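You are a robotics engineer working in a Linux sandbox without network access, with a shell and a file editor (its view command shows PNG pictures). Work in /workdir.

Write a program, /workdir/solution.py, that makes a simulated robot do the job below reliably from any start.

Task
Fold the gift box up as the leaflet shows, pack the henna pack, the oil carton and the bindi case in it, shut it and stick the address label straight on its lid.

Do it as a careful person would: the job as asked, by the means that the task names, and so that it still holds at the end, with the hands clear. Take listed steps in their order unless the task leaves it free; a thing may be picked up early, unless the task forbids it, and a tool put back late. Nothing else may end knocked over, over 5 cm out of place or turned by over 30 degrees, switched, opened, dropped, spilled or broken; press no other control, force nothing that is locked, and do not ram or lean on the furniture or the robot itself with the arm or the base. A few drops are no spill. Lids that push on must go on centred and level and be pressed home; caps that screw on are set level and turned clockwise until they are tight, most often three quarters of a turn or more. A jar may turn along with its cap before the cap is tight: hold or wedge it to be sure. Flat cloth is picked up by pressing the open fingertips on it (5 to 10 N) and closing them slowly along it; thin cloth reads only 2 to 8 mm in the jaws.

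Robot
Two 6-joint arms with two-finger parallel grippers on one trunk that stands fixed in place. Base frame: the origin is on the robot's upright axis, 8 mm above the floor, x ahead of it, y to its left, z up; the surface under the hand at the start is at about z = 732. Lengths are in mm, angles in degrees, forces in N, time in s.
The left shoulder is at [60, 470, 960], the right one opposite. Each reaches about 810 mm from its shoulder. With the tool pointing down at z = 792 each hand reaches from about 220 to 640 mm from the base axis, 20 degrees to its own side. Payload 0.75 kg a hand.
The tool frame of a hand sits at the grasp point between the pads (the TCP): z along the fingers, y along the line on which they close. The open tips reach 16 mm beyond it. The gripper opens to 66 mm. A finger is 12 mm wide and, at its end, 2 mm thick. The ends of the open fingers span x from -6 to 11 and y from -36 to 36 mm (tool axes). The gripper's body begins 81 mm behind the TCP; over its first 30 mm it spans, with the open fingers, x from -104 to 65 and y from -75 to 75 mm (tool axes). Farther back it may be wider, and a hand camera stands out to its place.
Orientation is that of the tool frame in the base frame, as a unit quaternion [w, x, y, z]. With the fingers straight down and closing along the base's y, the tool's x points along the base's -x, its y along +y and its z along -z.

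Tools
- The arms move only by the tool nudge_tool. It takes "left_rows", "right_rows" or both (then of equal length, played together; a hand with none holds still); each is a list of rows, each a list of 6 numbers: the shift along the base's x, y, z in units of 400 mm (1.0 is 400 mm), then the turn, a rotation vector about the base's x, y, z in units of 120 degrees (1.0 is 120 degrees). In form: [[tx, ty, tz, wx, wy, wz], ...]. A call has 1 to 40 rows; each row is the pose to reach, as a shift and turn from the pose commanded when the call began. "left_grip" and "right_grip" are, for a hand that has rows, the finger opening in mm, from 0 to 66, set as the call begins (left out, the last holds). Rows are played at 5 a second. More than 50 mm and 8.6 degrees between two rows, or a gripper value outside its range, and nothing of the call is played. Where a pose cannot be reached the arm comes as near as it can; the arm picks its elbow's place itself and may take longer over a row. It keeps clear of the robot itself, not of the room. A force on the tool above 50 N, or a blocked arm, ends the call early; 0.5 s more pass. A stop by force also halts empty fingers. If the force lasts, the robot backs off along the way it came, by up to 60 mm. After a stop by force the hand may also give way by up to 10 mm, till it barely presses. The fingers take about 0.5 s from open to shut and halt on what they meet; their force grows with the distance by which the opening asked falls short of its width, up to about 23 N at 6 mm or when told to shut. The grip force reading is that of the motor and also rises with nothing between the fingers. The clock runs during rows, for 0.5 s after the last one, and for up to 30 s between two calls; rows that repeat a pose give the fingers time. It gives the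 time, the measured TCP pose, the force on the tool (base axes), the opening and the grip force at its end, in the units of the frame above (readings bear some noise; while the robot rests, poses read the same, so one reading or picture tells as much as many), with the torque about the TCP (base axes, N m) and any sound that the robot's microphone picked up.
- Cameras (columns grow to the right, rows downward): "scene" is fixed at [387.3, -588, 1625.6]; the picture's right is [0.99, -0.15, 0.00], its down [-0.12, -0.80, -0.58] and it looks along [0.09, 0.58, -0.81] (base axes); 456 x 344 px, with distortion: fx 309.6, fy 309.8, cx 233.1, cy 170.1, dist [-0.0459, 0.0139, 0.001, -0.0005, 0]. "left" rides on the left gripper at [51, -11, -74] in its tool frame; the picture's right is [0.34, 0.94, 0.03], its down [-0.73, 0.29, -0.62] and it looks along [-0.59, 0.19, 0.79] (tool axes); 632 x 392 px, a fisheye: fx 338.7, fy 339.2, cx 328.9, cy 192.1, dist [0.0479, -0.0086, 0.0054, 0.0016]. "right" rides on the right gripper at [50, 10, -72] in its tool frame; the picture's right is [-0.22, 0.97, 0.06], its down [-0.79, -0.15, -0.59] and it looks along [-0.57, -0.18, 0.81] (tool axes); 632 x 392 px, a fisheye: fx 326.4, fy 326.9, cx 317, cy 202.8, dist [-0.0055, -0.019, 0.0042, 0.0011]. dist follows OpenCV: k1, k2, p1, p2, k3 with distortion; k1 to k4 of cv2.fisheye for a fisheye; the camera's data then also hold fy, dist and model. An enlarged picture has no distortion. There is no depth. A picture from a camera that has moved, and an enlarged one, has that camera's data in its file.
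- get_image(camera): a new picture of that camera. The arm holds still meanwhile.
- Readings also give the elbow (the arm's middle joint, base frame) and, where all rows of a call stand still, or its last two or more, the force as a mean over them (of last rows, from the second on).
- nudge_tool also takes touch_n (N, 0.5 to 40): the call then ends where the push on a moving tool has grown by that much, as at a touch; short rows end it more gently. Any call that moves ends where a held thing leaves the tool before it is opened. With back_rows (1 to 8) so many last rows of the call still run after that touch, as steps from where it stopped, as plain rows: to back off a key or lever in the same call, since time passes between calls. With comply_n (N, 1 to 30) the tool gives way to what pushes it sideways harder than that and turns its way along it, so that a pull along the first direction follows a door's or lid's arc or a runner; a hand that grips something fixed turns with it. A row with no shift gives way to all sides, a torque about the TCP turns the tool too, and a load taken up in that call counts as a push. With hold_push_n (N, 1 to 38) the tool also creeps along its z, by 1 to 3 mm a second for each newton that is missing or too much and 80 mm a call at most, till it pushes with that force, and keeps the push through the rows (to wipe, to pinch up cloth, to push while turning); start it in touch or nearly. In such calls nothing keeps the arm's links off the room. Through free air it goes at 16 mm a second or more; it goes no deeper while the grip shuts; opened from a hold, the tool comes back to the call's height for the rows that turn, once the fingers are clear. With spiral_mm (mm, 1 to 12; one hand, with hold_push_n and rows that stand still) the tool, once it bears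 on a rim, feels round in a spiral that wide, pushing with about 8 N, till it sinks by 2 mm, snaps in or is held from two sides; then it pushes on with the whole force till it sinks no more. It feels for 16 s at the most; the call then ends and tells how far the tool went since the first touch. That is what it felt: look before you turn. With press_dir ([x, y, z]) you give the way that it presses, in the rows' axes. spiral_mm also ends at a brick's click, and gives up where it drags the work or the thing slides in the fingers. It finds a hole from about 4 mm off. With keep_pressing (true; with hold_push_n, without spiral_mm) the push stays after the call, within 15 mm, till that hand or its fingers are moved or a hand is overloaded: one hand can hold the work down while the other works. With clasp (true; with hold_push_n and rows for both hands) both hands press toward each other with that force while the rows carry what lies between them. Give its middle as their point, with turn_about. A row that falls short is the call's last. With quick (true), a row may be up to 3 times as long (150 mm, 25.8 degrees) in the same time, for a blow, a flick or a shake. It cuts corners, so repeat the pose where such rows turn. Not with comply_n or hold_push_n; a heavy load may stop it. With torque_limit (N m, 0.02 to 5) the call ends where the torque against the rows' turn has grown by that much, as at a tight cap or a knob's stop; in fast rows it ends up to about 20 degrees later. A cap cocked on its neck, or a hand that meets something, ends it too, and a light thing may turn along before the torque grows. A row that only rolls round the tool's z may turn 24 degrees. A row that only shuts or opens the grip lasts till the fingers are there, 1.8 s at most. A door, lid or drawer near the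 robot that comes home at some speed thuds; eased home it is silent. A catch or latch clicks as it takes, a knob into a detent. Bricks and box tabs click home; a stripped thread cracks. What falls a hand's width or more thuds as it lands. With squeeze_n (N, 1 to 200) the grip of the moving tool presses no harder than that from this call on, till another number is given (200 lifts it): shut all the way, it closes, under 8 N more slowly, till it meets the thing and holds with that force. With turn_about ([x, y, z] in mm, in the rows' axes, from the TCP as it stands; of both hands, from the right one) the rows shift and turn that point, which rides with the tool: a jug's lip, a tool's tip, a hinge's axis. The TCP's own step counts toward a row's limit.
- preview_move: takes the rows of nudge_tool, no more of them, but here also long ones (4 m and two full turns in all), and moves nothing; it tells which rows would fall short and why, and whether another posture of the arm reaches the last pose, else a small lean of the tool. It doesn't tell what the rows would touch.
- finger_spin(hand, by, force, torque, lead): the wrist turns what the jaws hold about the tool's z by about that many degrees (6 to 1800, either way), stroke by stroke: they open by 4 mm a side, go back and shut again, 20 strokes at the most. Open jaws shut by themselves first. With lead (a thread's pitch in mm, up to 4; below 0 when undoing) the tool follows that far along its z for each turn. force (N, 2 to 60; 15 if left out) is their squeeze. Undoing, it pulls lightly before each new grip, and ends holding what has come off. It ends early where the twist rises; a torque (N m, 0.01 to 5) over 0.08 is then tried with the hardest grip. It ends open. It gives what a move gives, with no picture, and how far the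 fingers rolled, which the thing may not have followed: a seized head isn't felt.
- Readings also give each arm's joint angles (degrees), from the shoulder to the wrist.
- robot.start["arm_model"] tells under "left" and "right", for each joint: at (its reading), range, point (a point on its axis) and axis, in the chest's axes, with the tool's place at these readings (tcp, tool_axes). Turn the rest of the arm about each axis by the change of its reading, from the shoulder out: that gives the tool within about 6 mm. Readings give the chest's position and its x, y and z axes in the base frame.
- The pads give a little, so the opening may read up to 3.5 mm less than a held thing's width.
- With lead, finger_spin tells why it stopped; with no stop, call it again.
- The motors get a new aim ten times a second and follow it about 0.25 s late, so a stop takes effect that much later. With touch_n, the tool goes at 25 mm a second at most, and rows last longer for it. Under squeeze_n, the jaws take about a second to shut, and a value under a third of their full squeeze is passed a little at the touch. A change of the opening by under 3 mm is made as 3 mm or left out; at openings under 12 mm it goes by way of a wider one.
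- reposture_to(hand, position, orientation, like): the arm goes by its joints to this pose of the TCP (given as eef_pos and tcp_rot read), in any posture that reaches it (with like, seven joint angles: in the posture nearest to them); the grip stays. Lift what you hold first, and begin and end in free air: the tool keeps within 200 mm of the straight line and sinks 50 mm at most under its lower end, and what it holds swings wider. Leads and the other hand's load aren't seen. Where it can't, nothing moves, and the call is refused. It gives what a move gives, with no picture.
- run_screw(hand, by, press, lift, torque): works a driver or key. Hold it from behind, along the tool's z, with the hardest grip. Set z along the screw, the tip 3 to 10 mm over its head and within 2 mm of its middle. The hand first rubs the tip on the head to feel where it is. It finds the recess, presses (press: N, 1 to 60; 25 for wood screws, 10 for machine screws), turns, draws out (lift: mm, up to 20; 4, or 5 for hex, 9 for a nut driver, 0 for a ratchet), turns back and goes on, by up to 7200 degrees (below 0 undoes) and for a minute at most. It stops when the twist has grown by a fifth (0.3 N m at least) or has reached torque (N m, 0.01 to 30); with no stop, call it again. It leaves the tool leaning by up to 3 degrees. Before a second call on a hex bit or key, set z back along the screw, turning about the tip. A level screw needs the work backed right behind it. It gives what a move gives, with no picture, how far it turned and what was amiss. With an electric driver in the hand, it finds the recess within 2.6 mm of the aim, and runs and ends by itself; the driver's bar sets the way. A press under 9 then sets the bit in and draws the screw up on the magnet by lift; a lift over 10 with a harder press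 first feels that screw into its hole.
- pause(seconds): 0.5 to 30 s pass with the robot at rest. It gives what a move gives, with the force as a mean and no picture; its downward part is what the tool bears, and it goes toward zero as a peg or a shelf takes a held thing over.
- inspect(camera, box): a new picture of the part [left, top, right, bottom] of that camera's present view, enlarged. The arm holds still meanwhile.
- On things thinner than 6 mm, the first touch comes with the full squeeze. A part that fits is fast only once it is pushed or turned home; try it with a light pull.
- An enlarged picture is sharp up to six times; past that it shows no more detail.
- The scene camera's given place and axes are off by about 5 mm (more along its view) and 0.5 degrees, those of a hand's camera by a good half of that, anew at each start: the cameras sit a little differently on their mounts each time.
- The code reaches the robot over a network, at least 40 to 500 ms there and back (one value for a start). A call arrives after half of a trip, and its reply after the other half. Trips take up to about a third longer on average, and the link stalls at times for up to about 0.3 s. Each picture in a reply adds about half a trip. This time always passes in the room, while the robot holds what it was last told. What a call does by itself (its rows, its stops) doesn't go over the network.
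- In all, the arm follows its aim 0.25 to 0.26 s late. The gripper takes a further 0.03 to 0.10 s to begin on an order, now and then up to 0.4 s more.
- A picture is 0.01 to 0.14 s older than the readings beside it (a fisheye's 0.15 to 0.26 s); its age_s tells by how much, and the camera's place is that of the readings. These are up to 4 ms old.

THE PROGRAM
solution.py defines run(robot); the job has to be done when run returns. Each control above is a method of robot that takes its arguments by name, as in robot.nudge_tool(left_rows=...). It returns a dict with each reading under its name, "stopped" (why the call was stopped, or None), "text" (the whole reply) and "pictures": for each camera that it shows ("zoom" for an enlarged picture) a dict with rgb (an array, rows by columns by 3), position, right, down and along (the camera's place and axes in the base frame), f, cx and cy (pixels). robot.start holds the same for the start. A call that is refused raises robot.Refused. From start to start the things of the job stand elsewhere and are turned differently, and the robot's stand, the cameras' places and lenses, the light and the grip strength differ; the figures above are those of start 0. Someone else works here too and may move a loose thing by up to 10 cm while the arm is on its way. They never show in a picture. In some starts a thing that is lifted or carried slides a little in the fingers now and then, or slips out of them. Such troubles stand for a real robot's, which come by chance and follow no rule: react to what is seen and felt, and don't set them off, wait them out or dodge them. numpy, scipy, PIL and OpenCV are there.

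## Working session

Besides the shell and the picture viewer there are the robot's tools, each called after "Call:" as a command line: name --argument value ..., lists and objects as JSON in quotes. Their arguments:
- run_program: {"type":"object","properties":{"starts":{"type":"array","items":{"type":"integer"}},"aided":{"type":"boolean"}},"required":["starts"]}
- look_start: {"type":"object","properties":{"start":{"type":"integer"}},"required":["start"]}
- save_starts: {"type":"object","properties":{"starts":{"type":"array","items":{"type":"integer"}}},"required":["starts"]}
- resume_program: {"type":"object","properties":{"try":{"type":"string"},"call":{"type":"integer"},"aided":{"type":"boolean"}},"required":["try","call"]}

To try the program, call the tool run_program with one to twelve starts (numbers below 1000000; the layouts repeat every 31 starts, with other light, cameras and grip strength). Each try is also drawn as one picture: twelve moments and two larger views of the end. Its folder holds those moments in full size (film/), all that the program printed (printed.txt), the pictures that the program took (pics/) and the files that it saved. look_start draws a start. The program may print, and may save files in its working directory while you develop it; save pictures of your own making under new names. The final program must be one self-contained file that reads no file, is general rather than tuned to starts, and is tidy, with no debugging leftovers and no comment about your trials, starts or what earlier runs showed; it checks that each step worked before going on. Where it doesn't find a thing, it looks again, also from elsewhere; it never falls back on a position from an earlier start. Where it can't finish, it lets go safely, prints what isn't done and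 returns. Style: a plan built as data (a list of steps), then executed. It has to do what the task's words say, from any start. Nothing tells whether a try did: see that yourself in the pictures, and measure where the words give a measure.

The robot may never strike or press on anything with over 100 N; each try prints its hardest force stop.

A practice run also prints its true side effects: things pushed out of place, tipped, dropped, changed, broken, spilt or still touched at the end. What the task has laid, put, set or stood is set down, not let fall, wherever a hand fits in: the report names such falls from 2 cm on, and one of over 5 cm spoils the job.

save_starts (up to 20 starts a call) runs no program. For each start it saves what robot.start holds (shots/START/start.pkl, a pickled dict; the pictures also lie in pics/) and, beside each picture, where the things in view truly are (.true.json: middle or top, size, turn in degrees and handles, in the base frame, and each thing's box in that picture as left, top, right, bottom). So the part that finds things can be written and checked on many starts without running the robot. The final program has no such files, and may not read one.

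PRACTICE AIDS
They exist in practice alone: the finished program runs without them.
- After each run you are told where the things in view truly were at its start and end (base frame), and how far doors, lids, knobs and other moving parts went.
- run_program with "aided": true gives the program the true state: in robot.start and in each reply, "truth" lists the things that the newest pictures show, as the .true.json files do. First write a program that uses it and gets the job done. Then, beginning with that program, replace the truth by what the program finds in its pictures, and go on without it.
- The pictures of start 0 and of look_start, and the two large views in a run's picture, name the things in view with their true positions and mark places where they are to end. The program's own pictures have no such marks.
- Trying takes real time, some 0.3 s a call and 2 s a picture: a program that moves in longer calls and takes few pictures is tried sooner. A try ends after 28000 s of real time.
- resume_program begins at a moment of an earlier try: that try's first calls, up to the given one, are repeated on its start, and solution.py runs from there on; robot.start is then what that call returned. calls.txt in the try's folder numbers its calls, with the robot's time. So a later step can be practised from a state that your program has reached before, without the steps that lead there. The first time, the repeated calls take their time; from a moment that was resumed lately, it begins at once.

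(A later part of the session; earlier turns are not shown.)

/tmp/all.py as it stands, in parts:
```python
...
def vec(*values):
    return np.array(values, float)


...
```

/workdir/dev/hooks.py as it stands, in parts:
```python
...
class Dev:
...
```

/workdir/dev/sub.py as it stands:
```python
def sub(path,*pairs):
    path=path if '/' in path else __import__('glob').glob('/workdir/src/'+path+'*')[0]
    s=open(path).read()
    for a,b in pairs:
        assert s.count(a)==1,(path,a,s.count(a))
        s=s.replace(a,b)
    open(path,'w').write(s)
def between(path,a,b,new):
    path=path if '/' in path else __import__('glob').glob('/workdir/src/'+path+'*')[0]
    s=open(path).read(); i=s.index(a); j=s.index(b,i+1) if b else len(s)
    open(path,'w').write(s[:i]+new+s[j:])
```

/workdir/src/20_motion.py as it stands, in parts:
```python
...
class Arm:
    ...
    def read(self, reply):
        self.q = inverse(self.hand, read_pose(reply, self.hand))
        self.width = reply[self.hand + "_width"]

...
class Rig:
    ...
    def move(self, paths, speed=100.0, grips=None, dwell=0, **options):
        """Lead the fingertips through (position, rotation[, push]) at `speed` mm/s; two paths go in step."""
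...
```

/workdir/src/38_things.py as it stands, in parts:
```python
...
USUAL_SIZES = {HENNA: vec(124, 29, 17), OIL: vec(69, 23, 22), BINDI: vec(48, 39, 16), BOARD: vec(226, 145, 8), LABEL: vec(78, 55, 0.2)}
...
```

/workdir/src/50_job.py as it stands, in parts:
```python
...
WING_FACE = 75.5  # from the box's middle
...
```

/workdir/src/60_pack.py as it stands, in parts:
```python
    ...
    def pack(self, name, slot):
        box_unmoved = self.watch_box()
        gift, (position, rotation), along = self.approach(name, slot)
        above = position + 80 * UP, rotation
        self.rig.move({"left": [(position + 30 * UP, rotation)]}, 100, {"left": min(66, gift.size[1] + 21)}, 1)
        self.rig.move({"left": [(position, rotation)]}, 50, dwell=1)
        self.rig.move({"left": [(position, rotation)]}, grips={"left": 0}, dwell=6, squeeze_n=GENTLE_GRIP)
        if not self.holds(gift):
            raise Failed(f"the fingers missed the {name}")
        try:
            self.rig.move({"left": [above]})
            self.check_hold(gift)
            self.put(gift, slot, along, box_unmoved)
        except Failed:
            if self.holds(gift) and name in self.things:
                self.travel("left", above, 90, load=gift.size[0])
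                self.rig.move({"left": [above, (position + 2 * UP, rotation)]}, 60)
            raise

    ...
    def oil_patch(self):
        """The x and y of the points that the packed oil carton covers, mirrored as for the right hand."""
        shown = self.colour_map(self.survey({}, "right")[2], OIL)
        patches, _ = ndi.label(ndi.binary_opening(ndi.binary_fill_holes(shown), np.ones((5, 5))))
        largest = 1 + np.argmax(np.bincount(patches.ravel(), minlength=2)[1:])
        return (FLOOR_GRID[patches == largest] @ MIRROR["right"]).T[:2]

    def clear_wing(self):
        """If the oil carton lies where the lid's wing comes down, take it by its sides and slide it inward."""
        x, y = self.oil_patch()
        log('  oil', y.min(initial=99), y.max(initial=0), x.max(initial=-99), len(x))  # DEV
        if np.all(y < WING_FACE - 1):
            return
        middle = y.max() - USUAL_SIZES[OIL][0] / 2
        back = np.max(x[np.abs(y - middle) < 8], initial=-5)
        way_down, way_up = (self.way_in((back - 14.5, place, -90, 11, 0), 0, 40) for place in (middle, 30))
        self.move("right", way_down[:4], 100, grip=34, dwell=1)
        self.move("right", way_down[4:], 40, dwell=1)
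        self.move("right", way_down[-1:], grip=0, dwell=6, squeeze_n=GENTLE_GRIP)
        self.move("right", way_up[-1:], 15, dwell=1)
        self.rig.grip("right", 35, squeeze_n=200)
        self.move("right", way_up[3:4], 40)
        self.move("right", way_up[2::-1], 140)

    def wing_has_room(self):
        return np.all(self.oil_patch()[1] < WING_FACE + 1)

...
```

```bash
cd /workdir && for s in 163 166; do echo $s; grep -E "^GRIP|^WIDTH" runs/140_start$s/log.txt | cut -c6-; done
```

```text
163
 bindi case 40.0
bin P comp -3.0 42:43.0/0.0N/2.8s
bin P comp -3.0 42:43.0/0.0N/2.2s
bin P comp -2.0 42:42.0/0.0N/1.9s 41:42.0/0.1N/1.0s
bin Z comp 1.6 42:43.0/0.2N/1.9s 0:38.4/5.0N/1.6s
bin Z comp 4.7 42:41.4/0.0N/2.0s 41:42.6/0.0N/0.9s 0:35.3/9.9N/2.0s CRACK
 henna pack 30.0
hen P comp -3.0 32:33.0/0.0N/2.6s
hen B comp 1.4 25:28.6/2.9N/2.9s
hen B comp 1.4 25:28.6/3.1N/2.8s
hen B comp 1.4 25:28.6/3.1N/2.9s
hen B comp 1.9 25:28.1/2.9N/3.4s
hen B comp 1.9 25:28.1/3.4N/3.2s
hen B comp 2.0 25:28.0/3.1N/3.2s
hen B comp 2.4 25:27.6/2.9N/3.0s
hen B comp 2.4 25:27.6/3.6N/3.2s
hen Z comp 2.7 32:32.6/0.1N/2.4s 0:27.3/5.8N/1.5s
hen Z comp 2.6 32:33.3/0.1N/2.2s 0:27.4/4.2N/1.6s
hen Z comp 2.7 32:31.5/0.1N/2.1s 31:31.5/0.1N/0.8s 0:27.3/3.4N/1.6s
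hen Z comp 3.0 32:32.3/0.1N/1.9s 31:32.3/0.1N/1.0s 0:27.0/6.2N/1.6s
hen Z comp 2.8 32:32.1/0.0N/2.3s 31:32.1/0.0N/0.8s 0:27.2/3.3N/2.1s
hen C comp 2.8 0:27.2/3.4N/3.3s
hen C comp 3.3 0:26.7/3.2N/3.4s
hen C comp 3.4 0:26.6/3.4N/3.2s
hen C comp 3.5 0:26.5/3.3N/3.3s CRACK
 oil carton 22.0
oil P comp -3.1 24:25.1/0.1N/2.6s
oil C comp 0.7 0:21.3/3.1N/3.2s
oil C comp 1.1 0:20.9/3.3N/3.6s
oil C comp 1.1 0:20.9/3.8N/3.4s
oil C comp 1.1 0:20.9/2.8N/3.0s
oil C comp 1.1 0:20.9/3.1N/3.3s
oil C comp 1.1 0:20.9/3.7N/3.0s
oil C comp 0.7 0:21.3/1.0N/2.7s
oil C comp 1.0 0:21.0/2.6N/3.4s
oil Y comp 1.1 24:23.9/0.1N/2.3s 23:23.9/0.1N/1.0s 20:20.9/2.5N/1.4s
oil Y comp 2.3 24:23.9/0.1N/2.4s 23:23.9/0.1N/1.0s 20:19.7/0.1N/2.3s
oil Y comp 0.3 24:24.6/0.0N/2.3s 21:21.7/0.0N/1.2s
oil Y comp 2.3 24:22.7/0.0N/2.2s 23:23.7/0.1N/0.9s 20:19.7/0.1N/1.2s
oil Y comp 2.1 24:23.9/0.0N/2.2s 23:23.9/0.1N/0.9s 20:19.9/0.1N/1.2s
oil Y comp 1.1 24:24.9/0.2N/2.0s 21:20.9/0.0N/1.1s
oil A comp 5.5 0:16.5/5.2N/3.4s
oil A comp 5.3 0:16.7/4.4N/3.5s
oil A comp 5.3 0:16.7/4.0N/3.2s
oil A comp 5.3 0:16.7/4.3N/3.3s
166
 bindi case 42.0
bin P comp -3.0 44:45.0/0.1N/3.0s
bin P comp -1.2 44:43.0/0.1N/2.2s 43:42.0/0.6N/1.4s 42:43.2/0.0N/1.2s
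bin P comp -3.2 44:45.2/0.1N/2.7s
bin Z comp 8.6 36:34.8/0.0N/1.0s 35:35.8/0.0N/1.2s 0:33.4/4.7N/1.5s
bin Z comp 8.8 44:44.4/0.0N/2.5s 0:33.2/5.9N/2.2s
bin Z comp 8.8 42:41.6/0.1N/1.1s 41:41.6/0.0N/1.3s 0:33.2/5.5N/2.0s
bin Z comp 9.4 43:42.2/0.1N/1.0s 42:43.2/0.1N/1.1s 0:32.6/3.2N/2.7s
bin Z comp 9.8 44:43.6/0.1N/2.8s 43:43.6/0.1N/1.3s 0:32.2/5.4N/2.2s
bin Z comp 9.8 44:44.2/0.1N/2.2s 43:44.2/0.1N/1.2s 0:32.2/2.9N/2.5s
bin Z comp 9.8 44:43.2/0.0N/2.3s 43:44.2/0.1N/1.2s 0:32.2/3.0N/2.2s
bin B comp 5.8 37:36.2/0.0N/3.4s
bin B comp 3.8 37:38.2/0.0N/3.1s
bin B comp 4.8 37:37.2/0.1N/3.2s
bin B comp 3.8 37:38.2/0.0N/3.7s
bin B comp 4.8 37:37.2/0.1N/3.4s
bin B comp 3.8 37:38.2/0.0N/3.2s
bin B comp 3.8 37:38.2/0.1N/3.6s
bin A comp 10.2 0:31.8/4.9N/4.2s
bin A comp 10.6 0:31.4/3.5N/3.4s
bin A comp 11.0 0:31.0/4.9N/3.9s
bin A comp 10.8 0:31.2/4.6N/3.9s
 henna pack 30.0
hen P comp -3.0 32:33.0/0.1N/2.7s
hen B comp 0.8 25:29.2/4.0N/3.0s
hen B comp 2.4 25:27.6/3.0N/3.4s
hen B comp 2.4 25:27.6/3.4N/3.1s
hen B comp 2.4 25:27.6/3.4N/3.4s
hen B comp 3.2 25:26.8/2.9N/3.3s
hen B comp 5.4 25:24.6/0.0N/4.9s
hen B comp 5.4 25:24.6/0.0N/3.2s
hen B comp 6.4 25:23.6/0.1N/3.3s
hen Z comp 10.2 32:32.6/0.1N/2.3s 0:19.8/4.7N/2.8s
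hen Z comp 10.2 32:31.8/0.1N/2.2s 31:31.8/0.1N/1.1s 0:19.8/3.2N/2.2s
hen Z comp 10.2 29:27.8/0.1N/1.1s 28:28.8/0.0N/0.9s 0:19.8/4.5N/2.5s
hen Z comp 10.2 32:32.8/0.0N/2.4s 0:19.8/4.4N/2.4s
hen Z comp 10.2 30:29.0/0.2N/1.0s 29:30.0/0.1N/1.2s 0:19.8/4.3N/2.1s
hen C comp 10.2 0:19.8/3.3N/3.7s
hen C comp 10.2 0:19.8/3.3N/4.2s
hen C comp 10.2 0:19.8/3.2N/4.3s
hen C comp 9.6 0:20.4/1.0N/3.4s
hen C comp 10.0 0:20.0/2.2N/4.3s
hen A comp 10.4 0:19.6/5.4N/3.6s
hen A comp 10.2 0:19.8/4.3N/4.2s
hen A comp 10.2 0:19.8/3.7N/3.6s
hen A comp 10.2 0:19.8/3.9N/4.0s
 oil carton 24.0
oil P comp -2.8 26:26.8/0.0N/2.7s
oil C comp 0.4 0:23.6/2.5N/3.3s
oil C comp 0.4 0:23.6/3.1N/3.4s
oil C comp 0.4 0:23.6/3.2N/3.2s
oil C comp 0.4 0:23.6/3.4N/3.1s
oil C comp 0.2 0:23.8/1.2N/2.8s
oil C comp 1.6 0:22.4/2.9N/3.4s
oil C comp 1.6 0:22.4/2.5N/3.4s
oil C comp 1.6 0:22.4/3.4N/3.3s
oil Y comp 0.8 26:25.2/0.0N/2.2s 25:26.4/0.1N/1.2s 22:23.2/0.2N/1.6s
oil Y comp 1.4 26:26.4/0.0N/2.2s 23:22.6/1.0N/1.4s
oil Y comp 1.2 26:26.6/0.1N/2.4s 23:22.8/0.7N/1.4s
oil Y comp 1.6 26:24.8/0.0N/2.1s 25:25.8/0.3N/0.9s 22:22.4/1.6N/1.5s
oil Y comp 0.6 26:27.4/0.0N/2.5s 23:23.4/0.1N/1.6s
oil Y comp 1.4 26:26.4/0.0N/2.2s 23:22.6/0.8N/1.3s
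oil A comp 3.2 0:20.8/2.2N/3.4s
oil A comp 3.4 0:20.6/5.6N/3.8s
oil A comp 4.0 0:20.0/1.9N/3.6s CRACK
```

```bash
cd /workdir && grep -n "USUAL_SIZES =" -A3 src/*.py; cat src/70_plan.py; cat dev/forced.py | tail -20
```

```text
src/38_things.py:7:USUAL_SIZES = {HENNA: vec(124, 29, 17), OIL: vec(69, 23, 22), BINDI: vec(48, 39, 16), BOARD: vec(226, 145, 8), LABEL: vec(78, 55, 0.2)}
src/38_things.py-8-CORNERS = np.array(list(itertools.product((-0.5, 0.5), repeat=3)))
src/38_things.py-9-
src/38_things.py-10-


# ---------------------------------------------------------------- the plan

Step = collections.namedtuple("Step", "title action check tries needs", defaults=(3, None))


def make_plan(job):
    def find(name):
        return Step(f"find the {name}", lambda: job.find(name), lambda: name in job.things, 2)

    def place(title, needs):
        return Step(f"make room to {title}", lambda: job.make_room(needs), lambda: not job.better_place(needs), 8)

    def fold(title, action, angle, slack, *panels, needs=None):
        return Step(title, action, lambda: job.stands(dict.fromkeys(panels, angle), slack), 5, needs)

    def ears(side):
        return fold(f"fold in the {side} ears", lambda: job.fold_ears(side), 96, 16, f"{side} back ear", f"{side} front ear")

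    def wings(title, *sides):
        return fold(title, lambda: job.crease_wing(sides), 93, 13, *(f"{side} wing" for side in sides), needs=FOR_SHUTTING)

    def pack(name, *slot):
        return Step(f"pack the {name}", lambda: job.pack(name, slot), lambda: job.packed(name), 5, FOR_PACKING)

    return [
        Step("find the flat box", job.calibrate, lambda: job.box is not None),
        find(BOARD),
        find(LABEL),
        place("fold", FOR_FOLDING),
        fold("raise the front wall", job.raise_front, 42, 25, "front"),
        fold("crease the front wall", job.crease_front, 84, 16, "front"),
        fold("raise the back wall", job.raise_back, 62, 22, "back"),
        fold("crease the back wall", job.crease_back, 84, 16, "back"),
        ears("left"),
        ears("right"),
        fold("square the front and back walls", job.square_walls, 86, 12, "front", "back"),
        fold("raise the right side wall", lambda: job.raise_side("right"), 48, 20, "right outer"),
        Step("roll in the right side wall", job.roll_right_side, lambda: job.side_locked("right")),
        place("fold the left side wall", FOR_LEFT_WALL),
        fold("raise the left side wall", lambda: job.raise_side("left"), 48, 20, "left outer"),
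        Step("roll in the left side wall", job.roll_left_side, lambda: job.side_locked("left")),
        fold("press the side walls home", lambda: job.pin_wall(HANDS), 90, 13, "left outer", "right outer"),
        place("pack", FOR_PACKING),
        pack(HENNA, 30, 0, -90, 28, 0),
        pack(OIL, -9, -32, -90, 11, 6),
        pack(BINDI, -19, 39, -180, -7, 12),
        Step("keep the oil carton clear of the lid's wing", job.clear_wing, job.wing_has_room),
        place("shut the lid", FOR_SHUTTING),
        fold("bend the lid's wings", job.bend_wings, 76, 15, "left wing", "right wing", needs=FOR_SHUTTING),
        wings("crease the lid's left wing", "left"),
        wings("crease the lid's other wing", "right", "left"),
        fold("bend the tuck flap", job.bend_flap, 56, 16, "flap", needs=FOR_SHUTTING),
        Step("shut the lid", job.shut_lid, job.is_shut, 2),
        Step("peel the label off its feeder", job.peel_label, job.holds_label),
        Step("stick the label on the lid", job.stick_label, job.label_sits, 1),
    ]


def carry_out(job, step):
    for _ in range(step.tries):
        try:
            if step.needs and job.better_place(step.needs):
                job.make_room(step.needs)
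            step.action()
        except Failed as trouble:
            print(f"Trouble at '{step.title}': {trouble}.")
            log('TROUBLE', traceback.format_exc())  # DEV
            job.draw_back()
        if step.check():
            return
        log('CHECK FAILED', step.title)  # DEV
    raise Failed("its check failed")


def run(robot):
    job = Job(Rig(robot))
    plan = make_plan(job)
    try:
        while plan:
            carry_out(job, plan[0])
            plan.pop(0)
        print("The box is folded, packed, shut and labelled.")
    except (Failed, robot.Refused) as trouble:
        print(f"Could not {plan[0].title}: {trouble}. Not done: {'; '.join(step.title for step in plan)}.")
        with contextlib.suppress(Failed, robot.Refused):
            job.draw_back()
    if job.box:
        with contextlib.suppress(Failed, robot.Refused):
            job.rest(HANDS)
def gifts(job,tag):
    b=tbox()[0]
    log('  GIFTS',tag,*['%s x%s y%s t%s'%(n[:3],np.round([c[:,0].min(),c[:,0].max()]),np.round([c[:,1].min(),c[:,1].max()]),Dev.truth[n].get('tilt')) for n in (OIL,HENNA,BINDI) for c in [apply(invert(b),true_block(n).corners)]],b[0][:2].round(1),round(yaw_of(b),1))
_op=Job.oil_patch
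def _o(job):
    x,y=_op(job); gifts(job,'seen end %d back %d'%(y.max(initial=0),x.max(initial=-99))); return x,y
Job.oil_patch=_o
_cw=Job.clear_wing
def _c(job):
    global WING_FACE
    if not getattr(job,'forced',0):
        job.forced=1; w=job.way_in; WING_FACE=0; n=[0]
        def wi(slot,*a):
            n[0]+=1
            return w(slot if n[0]==1 else (slot[0],79-true_block(OIL).size[0]/2+ (true_block(OIL).size[0]-69)/2,*slot[2:]),*a)
        job.way_in=wi; st=freeze.__globals__['freeze']; freeze.__globals__['freeze']=lambda:b''
        try: _cw(job)
        finally: WING_FACE=75.5; del job.way_in; st.__globals__['freeze']=st
    return _cw(job)
Job.clear_wing=_c
```

```bash
cd /workdir && for s in 159 160 167 164; do echo $s; grep GIFTS runs/138_start$s/log.txt | cut -c1-260; done
```

```text
159
  GIFTS seen end 68 back 13 oil x[-15.  12.] y[-68.   7.] t0 hen x[18. 48.] y[-61.  64.] t0 bin x[-30.  17.] y[22. 59.] t0 [365.7   2.3] 1.0
  GIFTS seen end 70 back 12 oil x[-16.  11.] y[-71.   4.] t0 hen x[18. 50.] y[-61.  64.] t0 bin x[-31.  17.] y[22. 60.] t0 [364.3  -6.7] 2.2
  GIFTS seen end 69 back 11 oil x[-16.  11.] y[-71.   4.] t0 hen x[18. 50.] y[-61.  64.] t0 bin x[-31.  17.] y[22. 60.] t0 [364.3  -6.7] 2.2
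160
  GIFTS seen end 67 back 12 oil x[-16.  10.] y[-67.   5.] t0 hen x[19. 49.] y[-57.  68.] t0 bin x[-32.  18.] y[20. 60.] t0 [377.3   0.3] 1.0
  GIFTS seen end 68 back 11 oil x[-16.  10.] y[-67.   5.] t0 hen x[18. 50.] y[-58.  67.] t0 bin x[-32.  18.] y[20. 60.] t0 [376.  -10.7] 1.4
  GIFTS seen end 67 back 11 oil x[-16.  10.] y[-67.   5.] t0 hen x[18. 50.] y[-58.  67.] t0 bin x[-32.  18.] y[20. 60.] t0 [376.  -10.7] 1.4
167
  GIFTS seen end 70 back 12 oil x[-16.  11.] y[-70.   7.] t0 hen x[18. 49.] y[-65.  61.] t0 bin x[-30.  17.] y[22. 61.] t0 [368.7   1.7] 0.3
  GIFTS seen end 78 back 11 oil x[-17.   9.] y[-77.  -1.] t0 hen x[18. 50.] y[-65.  60.] t0 bin x[-30.  18.] y[23. 61.] t0 [368.    1.3] 0.0
  GIFTS seen end 78 back 12 oil x[-18.   9.] y[-78.  -1.] t0 hen x[18. 51.] y[-65.  61.] t0 bin x[-29.  18.] y[23. 61.] t0 [370.7  11.3] -0.3
  GIFTS seen end 78 back 11 oil x[-18.   9.] y[-78.  -1.] t0 hen x[18. 51.] y[-65.  61.] t0 bin x[-29.  18.] y[23. 61.] t0 [370.7  11.3] -0.3
  GIFTS seen end 76 back 11 oil x[-18.   9.] y[-76.   0.] t0 hen x[17. 50.] y[-64.  61.] t0 bin x[-29.  18.] y[22. 60.] t0 [369.7  22.7] -0.3
164
  GIFTS seen end 63 back 8 oil x[-15.   8.] y[-63.   2.] t0 hen x[16. 48.] y[-65.  61.] t0 bin x[-35.  16.] y[21. 63.] t0 [375.    0.3] 0.7
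  GIFTS seen end 77 back 4 oil x[-19.   5.] y[-77. -11.] t0 hen x[17. 48.] y[-64.  61.] t0 bin x[-35.  17.] y[20. 62.] t0 [372.3   0.3] 0.3
  GIFTS seen end 67 back 5 oil x[-19.   4.] y[-67.  -2.] t0 hen x[18. 50.] y[-64.  62.] t0 bin x[-35.  18.] y[20. 63.] t0 [368.   -0.7] -0.7
```

```bash
cd /workdir && python3 - <<'E'
exec(open('/workdir/dev/sub.py').read())
sub('60',('take it by its sides and slide it inward','take it by its sides and set it farther in'),
 ('if np.all(y < WING_FACE - 1):','if np.all(y < WING_FACE):'),
 ('''        self.move("right", way_up[-1:], 15, dwell=1)
''','''        self.move("right", way_down[4:5] + way_up[4:], 25, dwell=1)
'''),
 ('return np.all(self.oil_patch()[1] < WING_FACE + 1)','return np.all(self.oil_patch()[1] < WING_FACE + 2)'),
 ('min(66, gift.size[1] + 21)','min(66, max(gift.size[1], USUAL_SIZES[name][1]) + 21)'))
E
python3 build.py forced; cat build.py; cat src/38_things.py
```

```text
import sys,glob,base64,zlib,re,pickle
src=''.join(open(f).read() for f in sorted(glob.glob('/workdir/src/*.py')))
if sys.argv[1]=='final':
    out='\n'.join(l for l in src.split('\n') if not l.endswith('# DEV')); out=re.sub(r'\n{4,}','\n\n\n',out)
else:
    st=[]
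    for run,cp in zip(sys.argv[2::2],sys.argv[3::2]):
        d=sorted(glob.glob('/workdir/runs/'+run+'*'))[0]; raw=pickle.load(open(f'{d}/states.pkl','rb'))[cp]
        st.append(base64.b64encode(zlib.compress(raw)).decode())
        print('resume',d.split('/')[-1],'call',pickle.loads(raw)['calls'])
    out=src+open('/workdir/dev/model.py').read()+open('/workdir/dev/hooks.py').read()+open('/workdir/dev/survey.py').read()+'\nSTATE=%r\n'%st+open('/workdir/dev/'+sys.argv[1]+'.py').read()
compile(out,'solution.py','exec'); open('/workdir/solution.py','w').write(out)


# ---------------------------------------------------------------- the gifts, their board and the label

HENNA, OIL, BINDI, BOARD, LABEL = "henna pack", "oil carton", "bindi case", "gift board", "address label"
FEEDER_HEIGHT, BOARD_RIM = 75.0, 7.0
USUAL_SIZES = {HENNA: vec(124, 29, 17), OIL: vec(69, 23, 22), BINDI: vec(48, 39, 16), BOARD: vec(226, 145, 8), LABEL: vec(78, 55, 0.2)}
CORNERS = np.array(list(itertools.product((-0.5, 0.5), repeat=3)))


@functools.lru_cache(maxsize=40)
def shade(view, name):
    """An image that is higher on a thing than around it; NaN on what may hide it."""
    levels = np.log(view.smooth() + 12)
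    if name != LABEL:
        levels = cv2.morphologyEx(levels, cv2.MORPH_OPEN, np.ones((5, 5)))
    red, blue = levels[..., 0] - levels[..., 1], levels[..., 2] - levels[..., 1]
    image = {HENNA: np.clip(2 * np.minimum(0.02 - red, -0.1 - blue), 0, 0.3),
             BINDI: np.clip(red - 0.35, 0, 0.3),
             OIL: np.clip(np.minimum(-0.45 - blue, 0.9 - 3 * np.abs(red - 0.22)), 0, 0.3),
             BOARD: 0.5 * levels[..., 2] - levels[..., 0], LABEL: 0.25 * levels[..., 2] - 0.5 * np.clip(red, 0.05, 0.45)}[name]
    image = cv2.morphologyEx(image, cv2.MORPH_CLOSE, np.ones((5, 5)))
    if name == BOARD:
        gifts = np.maximum(shade(view, HENNA), shade(view, BINDI) - 0.1) > 0.15
        image[view.dark() | ndi.binary_dilation(gifts, iterations=4)] = np.nan
    return np.where(view.fingers, np.nan, image)


def tinted(view, name, card):
    """An image that is 1 where a gift's colour shows, judged against some points on the pink card."""
    levels = np.where(view.fingers, np.nan, np.moveaxis(np.log(view.smooth() + 12), -1, 0))
    red, green, blue = (level - np.nanmedian(sample(level, view.project(card))) for level in levels)
    r, b = red - green, blue - green
    found = {HENNA: (r < -0.28) & (b < -0.18), OIL: (r > -0.3) & (b < np.minimum(r - 0.3, -0.4)),
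             BINDI: r > np.clip(0.35 - red, 0.25, 0.36)}
    return found[name].astype(np.float32)


class Block:
    """A thing with square corners: its pose, with x along its longest side, and its size."""

    def __init__(self, name, pose, size):
        self.name, self.pose, self.size = name, pose, size

    @property
    def corners(self):
        return apply(self.pose, CORNERS * self.size)

    def changed(self, x):
        """Shifted, turned and grown in its own axes; it grows upward from where it rests."""
        return Block(self.name, compose(self.pose, (x[:3] + x[8] / 2 * UP, matrix_of(x[3:6]))), self.size + x[6:])

    def outline(self, view):
        """Points on its outline in a view, as blends of its corners, and the outward normals there."""
        pixels = view.project(self.corners)
        hull = cv2.convexHull(pixels.astype(np.float32), returnPoints=False)[:, 0]
        blends, normals = [], []
        for i, j in zip(hull, np.roll(hull, -1)):
            side = pixels[j] - pixels[i]
            for share in np.linspace(0, 1, int(np.clip(np.linalg.norm(side) / 5, 2, 24)) + 1)[1:-1]:
                blends.append(np.eye(8)[i] * (1 - share) + np.eye(8)[j] * share)
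                normals.append(unit(vec(side[1], -side[0])))
        return np.reshape(blends, (-1, 8)), np.reshape(normals, (-1, 2))


def search_block(views, name, size, bottom, near, radius):
    """The likeliest place of a thing that rests at a height."""
    outline = both_halves([(-size[0] / 2, size[1] / 2), (size[0] / 2, size[1] / 2)])
    top, rotation = search_outline([(view, shade(view, name)) for view in views], outline, bottom + size[2],
                                   range(-90, 90, 5), 2 + size[1] / 75, 1.3, near, radius)
    return Block(name, (top - size[2] / 2 * UP, rotation), size)


def fit_block(views, guess, spread, reaches=(18, 12, 8, 5, 4)):
    """Fit a thing to its outline in the views; gives it and, for each view, the share of the outline that agrees."""
    x, spread = np.zeros(9), vec(*spread)
    for reach in reaches:
        matches, block = [], guess.changed(x * spread)
        for view in views:
            blends, normals = block.outline(view)
            pixels = view.project(blends @ block.corners)
            shift, strength = steepest_drop(shade(view, guess.name), pixels, normals, reach)
            found = strength > 0.008
            matches.append((view, blends[found], (pixels + normals * shift[:, None])[found], normals[found], len(found)))

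        def misses(x):
            corners = guess.changed(x * spread).corners
            return [np.sum((view.project(blends @ corners) - target) * normals, 1) for view, blends, target, normals, _ in matches]

        x = least_squares(lambda x: np.concatenate(misses(x) + [x] * 4), x, loss="cauchy", f_scale=max(1, reach / 4), max_nfev=8).x
    return guess.changed(x * spread), vec(*(np.sum(np.abs(miss) < 2.5) / match[-1] for miss, match in zip(misses(x), matches)))


def still_there(view, block):
    """Whether a thing's outline fits where it was, and fits no better nearby."""
    place = block.pose[0]
    fitted, (share,) = fit_block([view], block, (3, 3, 0.01, 0.01, 0.01, 3, 0.01, 0.01, 0.01))
    likeliest = search_block([view], block.name, block.size, place[2] - block.size[2] / 2, place, 60)
    log('  hover', fitted.pose[0] - place, likeliest.pose[0] - place, share)  # DEV
    return share > 0.3 and np.linalg.norm(fitted.pose[0] - place) < 5 and np.linalg.norm(likeliest.pose[0] - place) < 8


def match_block(views, name, table, near):
    """How well the best two views bear out a thing near a place, and the thing. A gift may also lie off its board, or on its side."""
    size, board = USUAL_SIZES[name], USUAL_SIZES[BOARD][2]
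    ways = {BOARD: [(size, 0)], LABEL: [(size, FEEDER_HEIGHT)]}.get(name, itertools.product((size, size[[0, 2, 1]]), (board, 0)))
    spread = (8, 8, 2, 0.01, 0.01, 8, 0.5, 0.5, 0.01) if name == LABEL else (6, 6, 0.01, 0.01, 0.01, 8, *(size * (0.05, 0.04, 0.02)))
    found = []
    for rank, (size, bottom) in enumerate(ways):
        position, rotation = search_block(views, name, size, table + bottom, near, 110).pose
        for turn in (0, 90) if name == BINDI else (0,):
            block, shares = fit_block(views, Block(name, (position, rotation @ rz(turn)), size), spread)
            misshapen = max(0, np.abs(block.size / size - 1)[:2].max() - 0.1)
            found.append((np.sort(shares)[-2:].mean() - 0.08 * rank - misshapen, block))
    log('  match', name, np.array([f[0] for f in found]), max(found, key=lambda entry: entry[0])[1].size)  # DEV
    return max(found, key=lambda entry: entry[0])
```

```bash
cd /workdir && cat dev/hooks.py | cut -c1-260; python3 - <<'E'
import pickle
for s in (159,160,167):
    r=pickle.load(open(f'/workdir/runs/138_start{s}/rec.pkl','rb'))
    print(type(r),len(r)); print(str(r[0])[:600])
E
```

```text
# ======== DEV HOOKS
import pickle, base64, zlib, traceback, time
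np.set_printoptions(suppress=True, precision=2, linewidth=220)
class Dev:
    states={}; calls=0; rec=[]; truth={}; views=[]; rig=None; job=None; npic=0; t0=time.process_time(); quiet=False; fresh=set()
def log(*a):
    with open('log.txt','a') as f: print(*a,file=f)
class Spy:
    def __init__(s,robot): s.r=robot; s.start=robot.start; s.Refused=robot.Refused; s.note(robot.start)
    def note(s,o):
        Dev.fresh={t['name'] for t in o.get('truth') or []}
        for t in o.get('truth') or []: Dev.truth[t['name']]=t
    def __getattr__(s,n):
        def f(**kw):
            o=getattr(s.r,n)(**kw); Dev.calls+=1; s.note(o)
            return o
        return f
SHORT={'front wall':'F','back wall':'B','lid':'lid','tuck flap':'flap'}
for _h in HANDS:
    for _k,_v in {'front ear':'fe','back ear':'be','outer wall':'o','wall top':'t','inner wall':'i','lid wing':'w'}.items(): SHORT[_h+' '+_k]=_h[0].upper()+_v
def tstate():
    T=Dev.truth
    if 'gift box' not in T: return ''
    b=T['gift box']
    return 'box%s y%.0f t%s '%([int(v) for v in b['centre']],b['yaw']+90,b.get('tilt'))+' '.join('%s=%.0f%s'%(v,T['gift box '+k]['now'],'' if 'gift box '+k in Dev.fresh else '?') for k,v in SHORT.items() if 'gift box '+k in T and abs(T['gift box '+k]['now'])>=
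def tchange():
    s=tstate().replace(', ',',').replace('?','').split(); old=getattr(Dev,'last',[]); Dev.last=s
    return ' '.join(x for x in s if x not in old)
_play=Rig.play
def play(self,call):
    try: return _play(self,call)
    finally:
        o=self.reply; s='#%d'%Dev.calls
        Dev.rec.append(dict(call=Dev.calls,o={k:v for k,v in o.items() if k!='pictures'},arms={h:dict(q=a.q,aim=a.aim,cmd=a.command,heading=a.heading,sag=a.sag,friction=a.friction,tip=a.tip,goal=a.goal) for h,a in self.arms.items()},hands=[h for h in HANDS if 
        Dev.states[str(Dev.calls)]=freeze()
        box=getattr(Dev.job,'box',None)
        for h in HANDS:
            if h+'_rows' in call:
                a=self.arms[h]; fr=invert(box) if box is not None else (np.zeros(3),np.eye(3))
                g=apply(fr,a.goal[0]); s+=' %s %s e%s F%s w%.0f'%(h[0].upper(),g.round(0),(apply(fr,a.tip[0])-g).round(1),(fr[1]@o[h+'_contact_force']).round(0),a.width)
        _L,_R=self.arms['left'],self.arms['right']; _g=hand_gap(_L.tip,_L.width,_R.tip,_R.width)
        if _g[0]<8: s+=' GAP %.0f %s'%_g
        notes=[l for l in o['text'].split('\n') if not l.startswith(('clock','left_','right_','chest','left joints','right joints'))]
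        import re
        if not Dev.quiet or notes: log(re.sub(r' +',' ',s).replace('. ',' ').replace('.]',']').replace('[ ','['),'|',tchange(),[n[:70] for n in notes] or '')
Rig.play=play
_look=Rig.look
def look(self,c,*a,**k):
    v=_look(self,c,*a,**k)
    Dev.views.append(dict(cam=c,call=Dev.calls,lens=v.lens,png=cv2.imencode('.png',v.rgb)[1],pose=v.pose,truth=dict(Dev.truth),fresh=set(Dev.fresh),tips={h:self.arms[h].tip for h in HANDS},widths={h:self.arms[h].width for h in HANDS},box=getattr(Dev.job,'box',
    return v
Rig.look=look
def snap(name,centre=(40,0,30),w=170,cams=('scene',)):
    rig=Dev.rig
    for cam in cams:
        if cam=='scene':
            v=View(Dev.scene,camera_pose(Dev.scene)); c=apply(Dev.job.box,centre); u=v.project(c); r=w*v.lens['f']/np.linalg.norm(c-v.pose[0])
            bx=np.clip(np.r_[u-[r,.75*r],u+[r,.75*r]],0,[455,343,455,343])
            rgb=rig.robot.inspect(camera='scene',box=[int(x) for x in bx])['pictures']['zoom']['rgb']
        else: rgb=rig.look(cam).rgb[::-1,::-1]
        Dev.npic+=1; cv2.imwrite('s%02d_%s_%s.png'%(Dev.npic,name,cam[0]),np.asarray(rgb,np.uint8)[...,::-1])
    log('  snap',Dev.npic,name,tstate())
def freeze():
    rig=Dev.rig
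    return pickle.dumps(dict(rig={k:({a:b for a,b in v.items() if a not in('pictures','truth')} if k=='reply' else v) for k,v in rig.__dict__.items() if k not in('arms','robot')},arms={h:a.__dict__ for h,a in rig.arms.items()},job={k:({n:(b.name,b.pose,b.size)
def checkpoint(name):
    Dev.states[name]=freeze()
    log('== checkpoint',name,'call',Dev.calls,'t %.0f cpu %.0f'%(Dev.rig.reply['clock'],time.process_time()-Dev.t0),tstate())
def run(robot):
    spy=Spy(robot)
    if STATE:
        st=min((pickle.loads(zlib.decompress(base64.b64decode(x))) for x in STATE),key=lambda st:sum(np.linalg.norm(vec(*st['rig']['reply'][h+'_eef_pos'])-robot.start[h+'_eef_pos']) for h in HANDS))
        rig=Rig.__new__(Rig); rig.__dict__.update(st['rig']); rig.robot=spy; rig.arms={}
        for h in HANDS: rig.arms[h]=Arm.__new__(Arm); rig.arms[h].__dict__.update(st['arms'][h])
        job=Job(rig); job.__dict__.update(st['job']); job.things={n:Block(*b) for n,b in job.things.items()}; Dev.calls=st['calls']; Dev.truth=dict(st['truth'],**Dev.truth); Dev.scene=st['scene']
    else:
        rig=Rig(spy); job=Job(rig); Dev.scene=dict(robot.start['pictures']['scene'],rgb=np.zeros((1,1,3)))
    Dev.rig,Dev.job=rig,job
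    try: experiment(job)
    except Exception: log(traceback.format_exc()); print(traceback.format_exc()[-50:])
    pickle.dump(Dev.views,open('views.pkl','wb'))
    pickle.dump(Dev.states,open('states.pkl','wb'))
    pickle.dump(Dev.rec,open('rec.pkl','wb'))
    log('END',tstate())
def draw(*a,**k): pass

def relocate(job):
    job.box,job.angles=true_box(Dev.truth,Dev.fresh,job.box[0][2]); log('  relocate',job.box[0],'%.1f'%yaw_of(job.box))
<class 'list'> 694
{'call': 1, 'o': {'stopped': None, 'text': "clock: 2.7\nleft_eef_pos: [330.0, 379.3, 1014.4]\nleft_tcp_rot: [0.005, 0.173, 0.985, 0.002]\nleft_contact_force: [3.7, -1.4, 2.4]\nleft_ft_torque: [0.02, 0.04, 0.05]\nleft_width: 66.0\nleft_gripper_force: 0.1\nleft_joint angles: [18.8, -13.6, 0.0, 113.5, -0.3, 79.6, -1.1]\nleft_elbow: [47.9, 474.2, 1266.0]\nright_eef_pos: [311.9, -80.3, 1034.6]\nright_tcp_rot: [-0.089, -0.001, 0.996, -0.001]\nright_contact_force: [-5.0, -6.5, -4.3]\nright_ft_torque: [0.06, -0.05, 0.04]\nright_width: 66.0\nright_gripper_force: 0.0\nright_joint angles: [53.6, 26.2, 0.
<class 'list'> 538
{'call': 1, 'o': {'stopped': None, 'text': "clock: 2.0\nleft_eef_pos: [332.6, 380.4, 1015.5]\nleft_tcp_rot: [0.003, 0.174, 0.985, 0.002]\nleft_contact_force: [3.5, -1.4, 2.1]\nleft_ft_torque: [0.06, 0.06, 0.05]\nleft_width: 65.9\nleft_gripper_force: 0.0\nleft_joint angles: [18.4, -13.1, 0.0, 112.8, -0.3, 80.0, -1.5]\nleft_elbow: [49.9, 473.0, 1266.2]\nright_eef_pos: [313.4, -81.4, 1033.6]\nright_tcp_rot: [-0.085, -0.004, 0.996, 0.001]\nright_contact_force: [-4.5, -5.9, -2.8]\nright_ft_torque: [0.04, -0.07, -0.07]\nright_width: 65.9\nright_gripper_force: 0.0\nright_joint angles: [53.5, 25.8, 0.
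<class 'list'> 591
{'call': 1, 'o': {'stopped': None, 'text': "clock: 1.9\nleft_eef_pos: [329.5, 379.4, 1015.6]\nleft_tcp_rot: [0.002, 0.173, 0.985, 0.001]\nleft_contact_force: [3.4, -2.1, 1.3]\nleft_ft_torque: [0.02, 0.03, 0.05]\nleft_width: 66.0\nleft_gripper_force: 0.3\nleft_joint angles: [18.7, -13.5, 0.0, 113.2, -0.2, 80.2, -1.2]\nleft_elbow: [49.0, 474.0, 1266.0]\nright_eef_pos: [312.3, -80.3, 1033.5]\nright_tcp_rot: [-0.086, -0.002, 0.996, 0.0]\nright_contact_force: [-3.6, -5.1, -2.7]\nright_ft_torque: [0.0, -0.04, -0.04]\nright_width: 66.0\nright_gripper_force: 0.1\nright_joint angles: [53.7, 26.0, 0.0, 
```

```bash
cd /workdir && python3 - <<'E'
s=open('dev/forced.py').read()
s=s.replace("    if not getattr(job,'forced',0):","    if not getattr(job,'forced',0) and min(np.linalg.norm(vec(*Dev.rec[0]['o']['left_eef_pos'])-p) for p in ([330.0,379.3,1014.4],[332.6,380.4,1015.5],[329.5,379.4,1015.6]))<0.25:")
open('dev/forced.py','w').write(s)
E
python3 build.py forced
```

```text
(no output)
```

Call:
run_program --starts '[159,160,167,161,168,169,170,171,172,173,174,175]' --aided true

```text
start 159: the program ran to its end; ended at 1778 s after 756 calls; force stops 0; side effects: none; picture: runs/141_start159/film.png
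truly, at the start (base frame, mm): gift box middle [319.0, -152.0, 733.0], turned -83.0 degrees; henna pack middle [439.0, 193.0, 747.0], turned -153.0 degrees; gift box inside top [323.0, -152.0, 734.0], turned -83.0 degrees; oil carton middle [421.0, 252.0, 751.0], turned 56.0 degrees; bindi case middle [354.0, 344.0, 746.0], turned -85.0 degrees; address label middle [396.0, -400.0, 806.0], turned -120.0 degrees; gift box back wall middle [396.0, -143.0, 733.0], turned to -0.0 degrees (shut 90.0, open 0.0); gift box right back ear middle [407.0, -250.0, 733.0], turned to 0.0 degrees (shut 90.0, open 0.0); gift box right outer wall middle [332.0, -267.0, 733.0], turned to -0.0 degrees (shut 90.0, open 0.0); gift box right wall top middle [335.0, -296.0, 733.0], turned to -0.0 degrees (shut 90.0, open 0.0); gift box lid middle [472.0, -134.0, 733.0], turned to -0.0 degrees (shut 90.0, open 0.0); gift box right lid wing middle [484.0, -230.0, 733.0], turned to 0.0 degrees (shut 90.0, open 0.0); gift box front wall middle [241.0, -161.0, 733.0], turned to 0.0 degrees (shut 90.0, open 0.0); gift box right inner wall middle [339.0, -325.0, 733.0], turned to -0.0 degrees (shut 90.0, open 0.0); gift box right front ear middle [255.0, -268.0, 733.0], turned to -0.0 degrees (shut 90.0, open 0.0); gift box left back ear middle [382.0, -37.0, 733.0], turned to 0.0 degrees (shut 90.0, open 0.0)
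truly, at the end (base frame, mm): address label middle [374.0, 5.0, 785.0], turned -91.0 degrees; label feeder middle [434.0, -422.0, 769.0], turned -120.0 degrees; gift board middle [404.0, 267.0, 735.0], turned -155.0 degrees; gift box left wall top middle [374.0, 91.0, 785.0], turned to 94.8 degrees (shut 90.0, open 0.0); gift box right wall top middle [372.0, -80.0, 785.0], turned to 94.8 degrees (shut 90.0, open 0.0); gift box left outer wall middle [374.0, 94.0, 759.0], turned to 89.5 degrees (shut 90.0, open 0.0); gift box right outer wall middle [372.0, -83.0, 759.0], turned to 89.5 degrees (shut 90.0, open 0.0); gift box right front ear middle [343.0, -79.0, 758.0], turned to 89.4 degrees (shut 90.0, open 0.0); gift box left lid wing middle [375.0, 83.0, 764.0], turned to 88.8 degrees (shut 90.0, open 0.0); gift box left inner wall middle [374.0, 87.0, 759.0], turned to 84.4 degrees (shut 90.0, open 0.0); gift box right inner wall middle [372.0, -76.0, 759.0], turned to 84.4 degrees (shut 90.0, open 0.0); gift box right lid wing middle [373.0, -72.0, 764.0], turned to 88.8 degrees (shut 90.0, open 0.0); gift box lid middle [374.0, 6.0, 783.0], turned to 91.5 degrees (shut 90.0, open 0.0)
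truly, parts that move: gift box back wall turns from 90 (shut) to 0 (open) degrees: -0 at the start, -0 to 111.6 on the way, 91.2 at the end; gift box right back ear turns from 90 (shut) to 0 (open) degrees: 0 at the start, -1.1 to 151.6 on the way, 89.4 at the end; gift box right outer wall turns from 90 (shut) to 0 (open) degrees: -0 at the start, -0 to 91.9 on the way, 89.5 at the end; gift box right wall top turns from 90 (shut) to 0 (open) degrees: -0 at the start, -0 to 99.2 on the way, 94.8 at the end; gift box lid turns from 90 (shut) to 0 (open) degrees: -0 at the start, -3.4 to 91.5 on the way, 91.5 at the end; gift box right lid wing turns from 90 (shut) to 0 (open) degrees: 0 at the start, -0.6 to 147.1 on the way, 88.8 at the end; gift box front wall turns from 90 (shut) to 0 (open) degrees: 0 at the start, 0 to 137.3 on the way, 89.3 at the end; gift box right inner wall turns from 90 (shut) to 0 (open) degrees: -0 at the start, -0 to 110.7 on the way, 84.4 at the end
OK

start 160: the program ran to its end; ended at 1567 s after 711 calls; force stops 0; side effects: none; picture: runs/141_start160/film.png
truly, at the start (base frame, mm): gift box middle [305.0, -57.0, 740.0], turned -98.0 degrees; henna pack middle [422.0, 180.0, 755.0], turned -22.0 degrees; gift box inside top [309.0, -58.0, 741.0], turned -98.0 degrees; oil carton middle [404.0, 274.0, 757.0], turned 109.0 degrees; bindi case middle [434.0, 352.0, 754.0], turned 36.0 degrees; address label middle [322.0, -452.0, 813.0], turned -86.0 degrees; gift box front wall middle [228.0, -46.0, 740.0], turned to 0.0 degrees (shut 90.0, open 0.0); gift box right outer wall middle [289.0, -171.0, 740.0], turned to -0.0 degrees (shut 90.0, open 0.0); gift box back wall middle [383.0, -68.0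, 740.0], turned to -0.0 degrees (shut 90.0, open 0.0); gift box right front ear middle [214.0, -152.0, 740.0], turned to -0.0 degrees (shut 90.0, open 0.0); gift box left inner wall middle [330.0, 115.0, 740.0], turned to -0.0 degrees (shut 90.0, open 0.0); gift box left wall top middle [326.0, 86.0, 740.0], turned to -0.0 degrees (shut 90.0, open 0.0); gift box right wall top middle [285.0, -200.0, 740.0], turned to -0.0 degrees (shut 90.0, open 0.0); gift box right back ear middle [366.0, -174.0, 740.0], turned to 0.0 degrees (shut 90.0, open 0.0); gift box left outer wall middle [322.0, 57.0, 740.0], turned to -0.0 degrees (shut 90.0, open 0.0); gift box left front ear middle [245.0, 60.0, 740.0], turned to -0.0 degrees (shut 90.0, open 0.0)
truly, at the end (base frame, mm): gift box middle [386.0, 1.0, 740.0], turned -91.0 degrees; address label middle [390.0, 0.0, 792.0], turned -92.0 degrees; label feeder middle [366.0, -449.0, 776.0], turned -86.0 degrees; gift board middle [418.0, 267.0, 742.0], turned 170.0 degrees; gift box right wall top middle [384.0, -84.0, 793.0], turned to 82.5 degrees (shut 90.0, open 0.0); gift box left wall top middle [388.0, 86.0, 793.0], turned to 88.9 degrees (shut 90.0, open 0.0); gift box right outer wall middle [384.0, -87.0, 766.0], turned to 89.5 degrees (shut 90.0, open 0.0); gift box left outer wall middle [388.0, 90.0, 766.0], turned to 89.5 degrees (shut 90.0, open 0.0); gift box right inner wall middle [384.0, -80.0, 768.0], turned to 96.6 degrees (shut 90.0, open 0.0); gift box left inner wall middle [388.0, 83.0, 767.0], turned to 90.3 degrees (shut 90.0, open 0.0); gift box right lid wing middle [385.0, -76.0, 771.0], turned to 88.8 degrees (shut 90.0, open 0.0); gift box left lid wing middle [389.0, 79.0, 771.0], turned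 to 88.8 degrees (shut 90.0, open 0.0); gift box lid middle [386.0, 1.0, 790.0], turned to 91.5 degrees (shut 90.0, open 0.0)
truly, parts that move: gift box front wall turns from 90 (shut) to 0 (open) degrees: 0 at the start, 0 to 136.7 on the way, 89.3 at the end; gift box right outer wall turns from 90 (shut) to 0 (open) degrees: -0 at the start, -0 to 91.2 on the way, 89.5 at the end; gift box back wall turns from 90 (shut) to 0 (open) degrees: -0 at the start, -0 to 111 on the way, 91.2 at the end; gift box right front ear turns from 90 (shut) to 0 (open) degrees: -0 at the start, -4.4 to 158.9 on the way, 89.5 at the end; gift box left inner wall turns from 90 (shut) to 0 (open) degrees: -0 at the start, -0 to 107.1 on the way, 90.3 at the end; gift box left wall top turns from 90 (shut) to 0 (open) degrees: -0 at the start, -0.5 to 98.6 on the way, 88.9 at the end; gift box right wall top turns from 90 (shut) to 0 (open) degrees: -0 at the start, -0 to 98.8 on the way, 82.5 at the end; gift box right back ear turns from 90 (shut) to 0 (open) degrees: 0 at the start, -1 to 148.5 on the way, 89.5 at the end
OK

start 167: the program ran to its end; ended at 1749 s after 766 calls; force stops 0; side effects: none; picture: runs/141_start167/film.png
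truly, at the start (base frame, mm): gift box middle [324.0, -16.0, 744.0], turned -91.0 degrees; henna pack middle [565.0, 366.0, 758.0], turned 132.0 degrees; gift box inside top [328.0, -16.0, 745.0], turned -91.0 degrees; oil carton middle [484.0, 341.0, 762.0], turned -70.0 degrees; bindi case middle [451.0, 245.0, 758.0], turned -143.0 degrees; address label middle [367.0, -391.0, 818.0], turned -120.0 degrees; gift box front wall middle [246.0, -15.0, 744.0], turned to 0.0 degrees (shut 90.0, open 0.0); gift box right front ear middle [246.0, -122.0, 744.0], turned to -0.0 degrees (shut 90.0, open 0.0); gift box right outer wall middle [322.0, -131.0, 744.0], turned to -0.0 degrees (shut 90.0, open 0.0); gift box right wall top middle [322.0, -160.0, 744.0], turned to -0.0 degrees (shut 90.0, open 0.0); gift box left inner wall middle [326.0, 158.0, 744.0], turned to -0.0 degrees (shut 90.0, open 0.0); gift box back wall middle [402.0, -17.0, 744.0], turned to -0.0 degrees (shut 90.0, open 0.0); gift box left wall top middle [326.0, 129.0, 744.0], turned to -0.0 degrees (shut 90.0, open 0.0); gift box right back ear middle [399.0, -124.0, 744.0], turned to 0.0 degrees (shut 90.0, open 0.0); gift box right inner wall middle [321.0, -189.0, 744.0], turned to -0.0 degrees (shut 90.0, open 0.0); gift box left outer wall middle [325.0, 99.0, 744.0], turned to -0.0 degrees (shut 90.0, open 0.0)
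truly, at the end (base frame, mm): address label middle [377.0, -7.0, 796.0], turned -90.0 degrees; label feeder middle [405.0, -413.0, 780.0], turned -120.0 degrees; gift board middle [501.0, 317.0, 746.0], turned -43.0 degrees; gift box right wall top middle [375.0, -89.0, 797.0], turned to 93.4 degrees (shut 90.0, open 0.0); gift box left wall top middle [375.0, 81.0, 797.0], turned to 94.9 degrees (shut 90.0, open 0.0); gift box right outer wall middle [375.0, -92.0, 771.0], turned to 89.5 degrees (shut 90.0, open 0.0); gift box right front ear middle [346.0, -89.0, 769.0], turned to 89.4 degrees (shut 90.0, open 0.0); gift box right inner wall middle [375.0, -85.0, 771.0], turned to 85.8 degrees (shut 90.0, open 0.0); gift box right lid wing middle [376.0, -81.0, 775.0], turned to 88.8 degrees (shut 90.0, open 0.0); gift box left outer wall middle [375.0, 85.0, 771.0], turned to 89.5 degrees (shut 90.0, open 0.0); gift box left inner wall middle [375.0, 78.0, 771.0], turned to 84.3 degrees (shut 90.0, open 0.0); gift box lid middle [376.0, -4.0, 795.0], turned to 91.5 degrees (shut 90.0, open 0.0); gift box front wall middle [323.0, -4.0, 770.0], turned to 89.3 degrees (shut 90.0, open 0.0); gift box tuck flap middle [326.0, -4.0, 769.0], turned to 88.0 degrees (shut 90.0, open 0.0)
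truly, parts that move: gift box front wall turns from 90 (shut) to 0 (open) degrees: 0 at the start, 0 to 137.3 on the way, 89.3 at the end; gift box right front ear turns from 90 (shut) to 0 (open) degrees: -0 at the start, -5.6 to 159.2 on the way, 89.4 at the end; gift box right outer wall turns from 90 (shut) to 0 (open) degrees: -0 at the start, -0.5 to 91.2 on the way, 89.5 at the end; gift box right wall top turns from 90 (shut) to 0 (open) degrees: -0 at the start, -0 to 98.1 on the way, 93.4 at the end; gift box left inner wall turns from 90 (shut) to 0 (open) degrees: -0 at the start, -0 to 109.4 on the way, 84.3 at the end; gift box back wall turns from 90 (shut) to 0 (open) degrees: -0 at the start, -0 to 108.7 on the way, 91.2 at the end; gift box left wall top turns from 90 (shut) to 0 (open) degrees: -0 at the start, -0.6 to 98.4 on the way, 94.9 at the end; gift box right back ear turns from 90 (shut) to 0 (open) degrees: 0 at the start, -1.1 to 149.9 on the way, 89.4 at the end
OK

start 161: the program ran to its end; ended at 1515 s after 691 calls; force stops 0; side effects: none; picture: runs/141_start161/film.png
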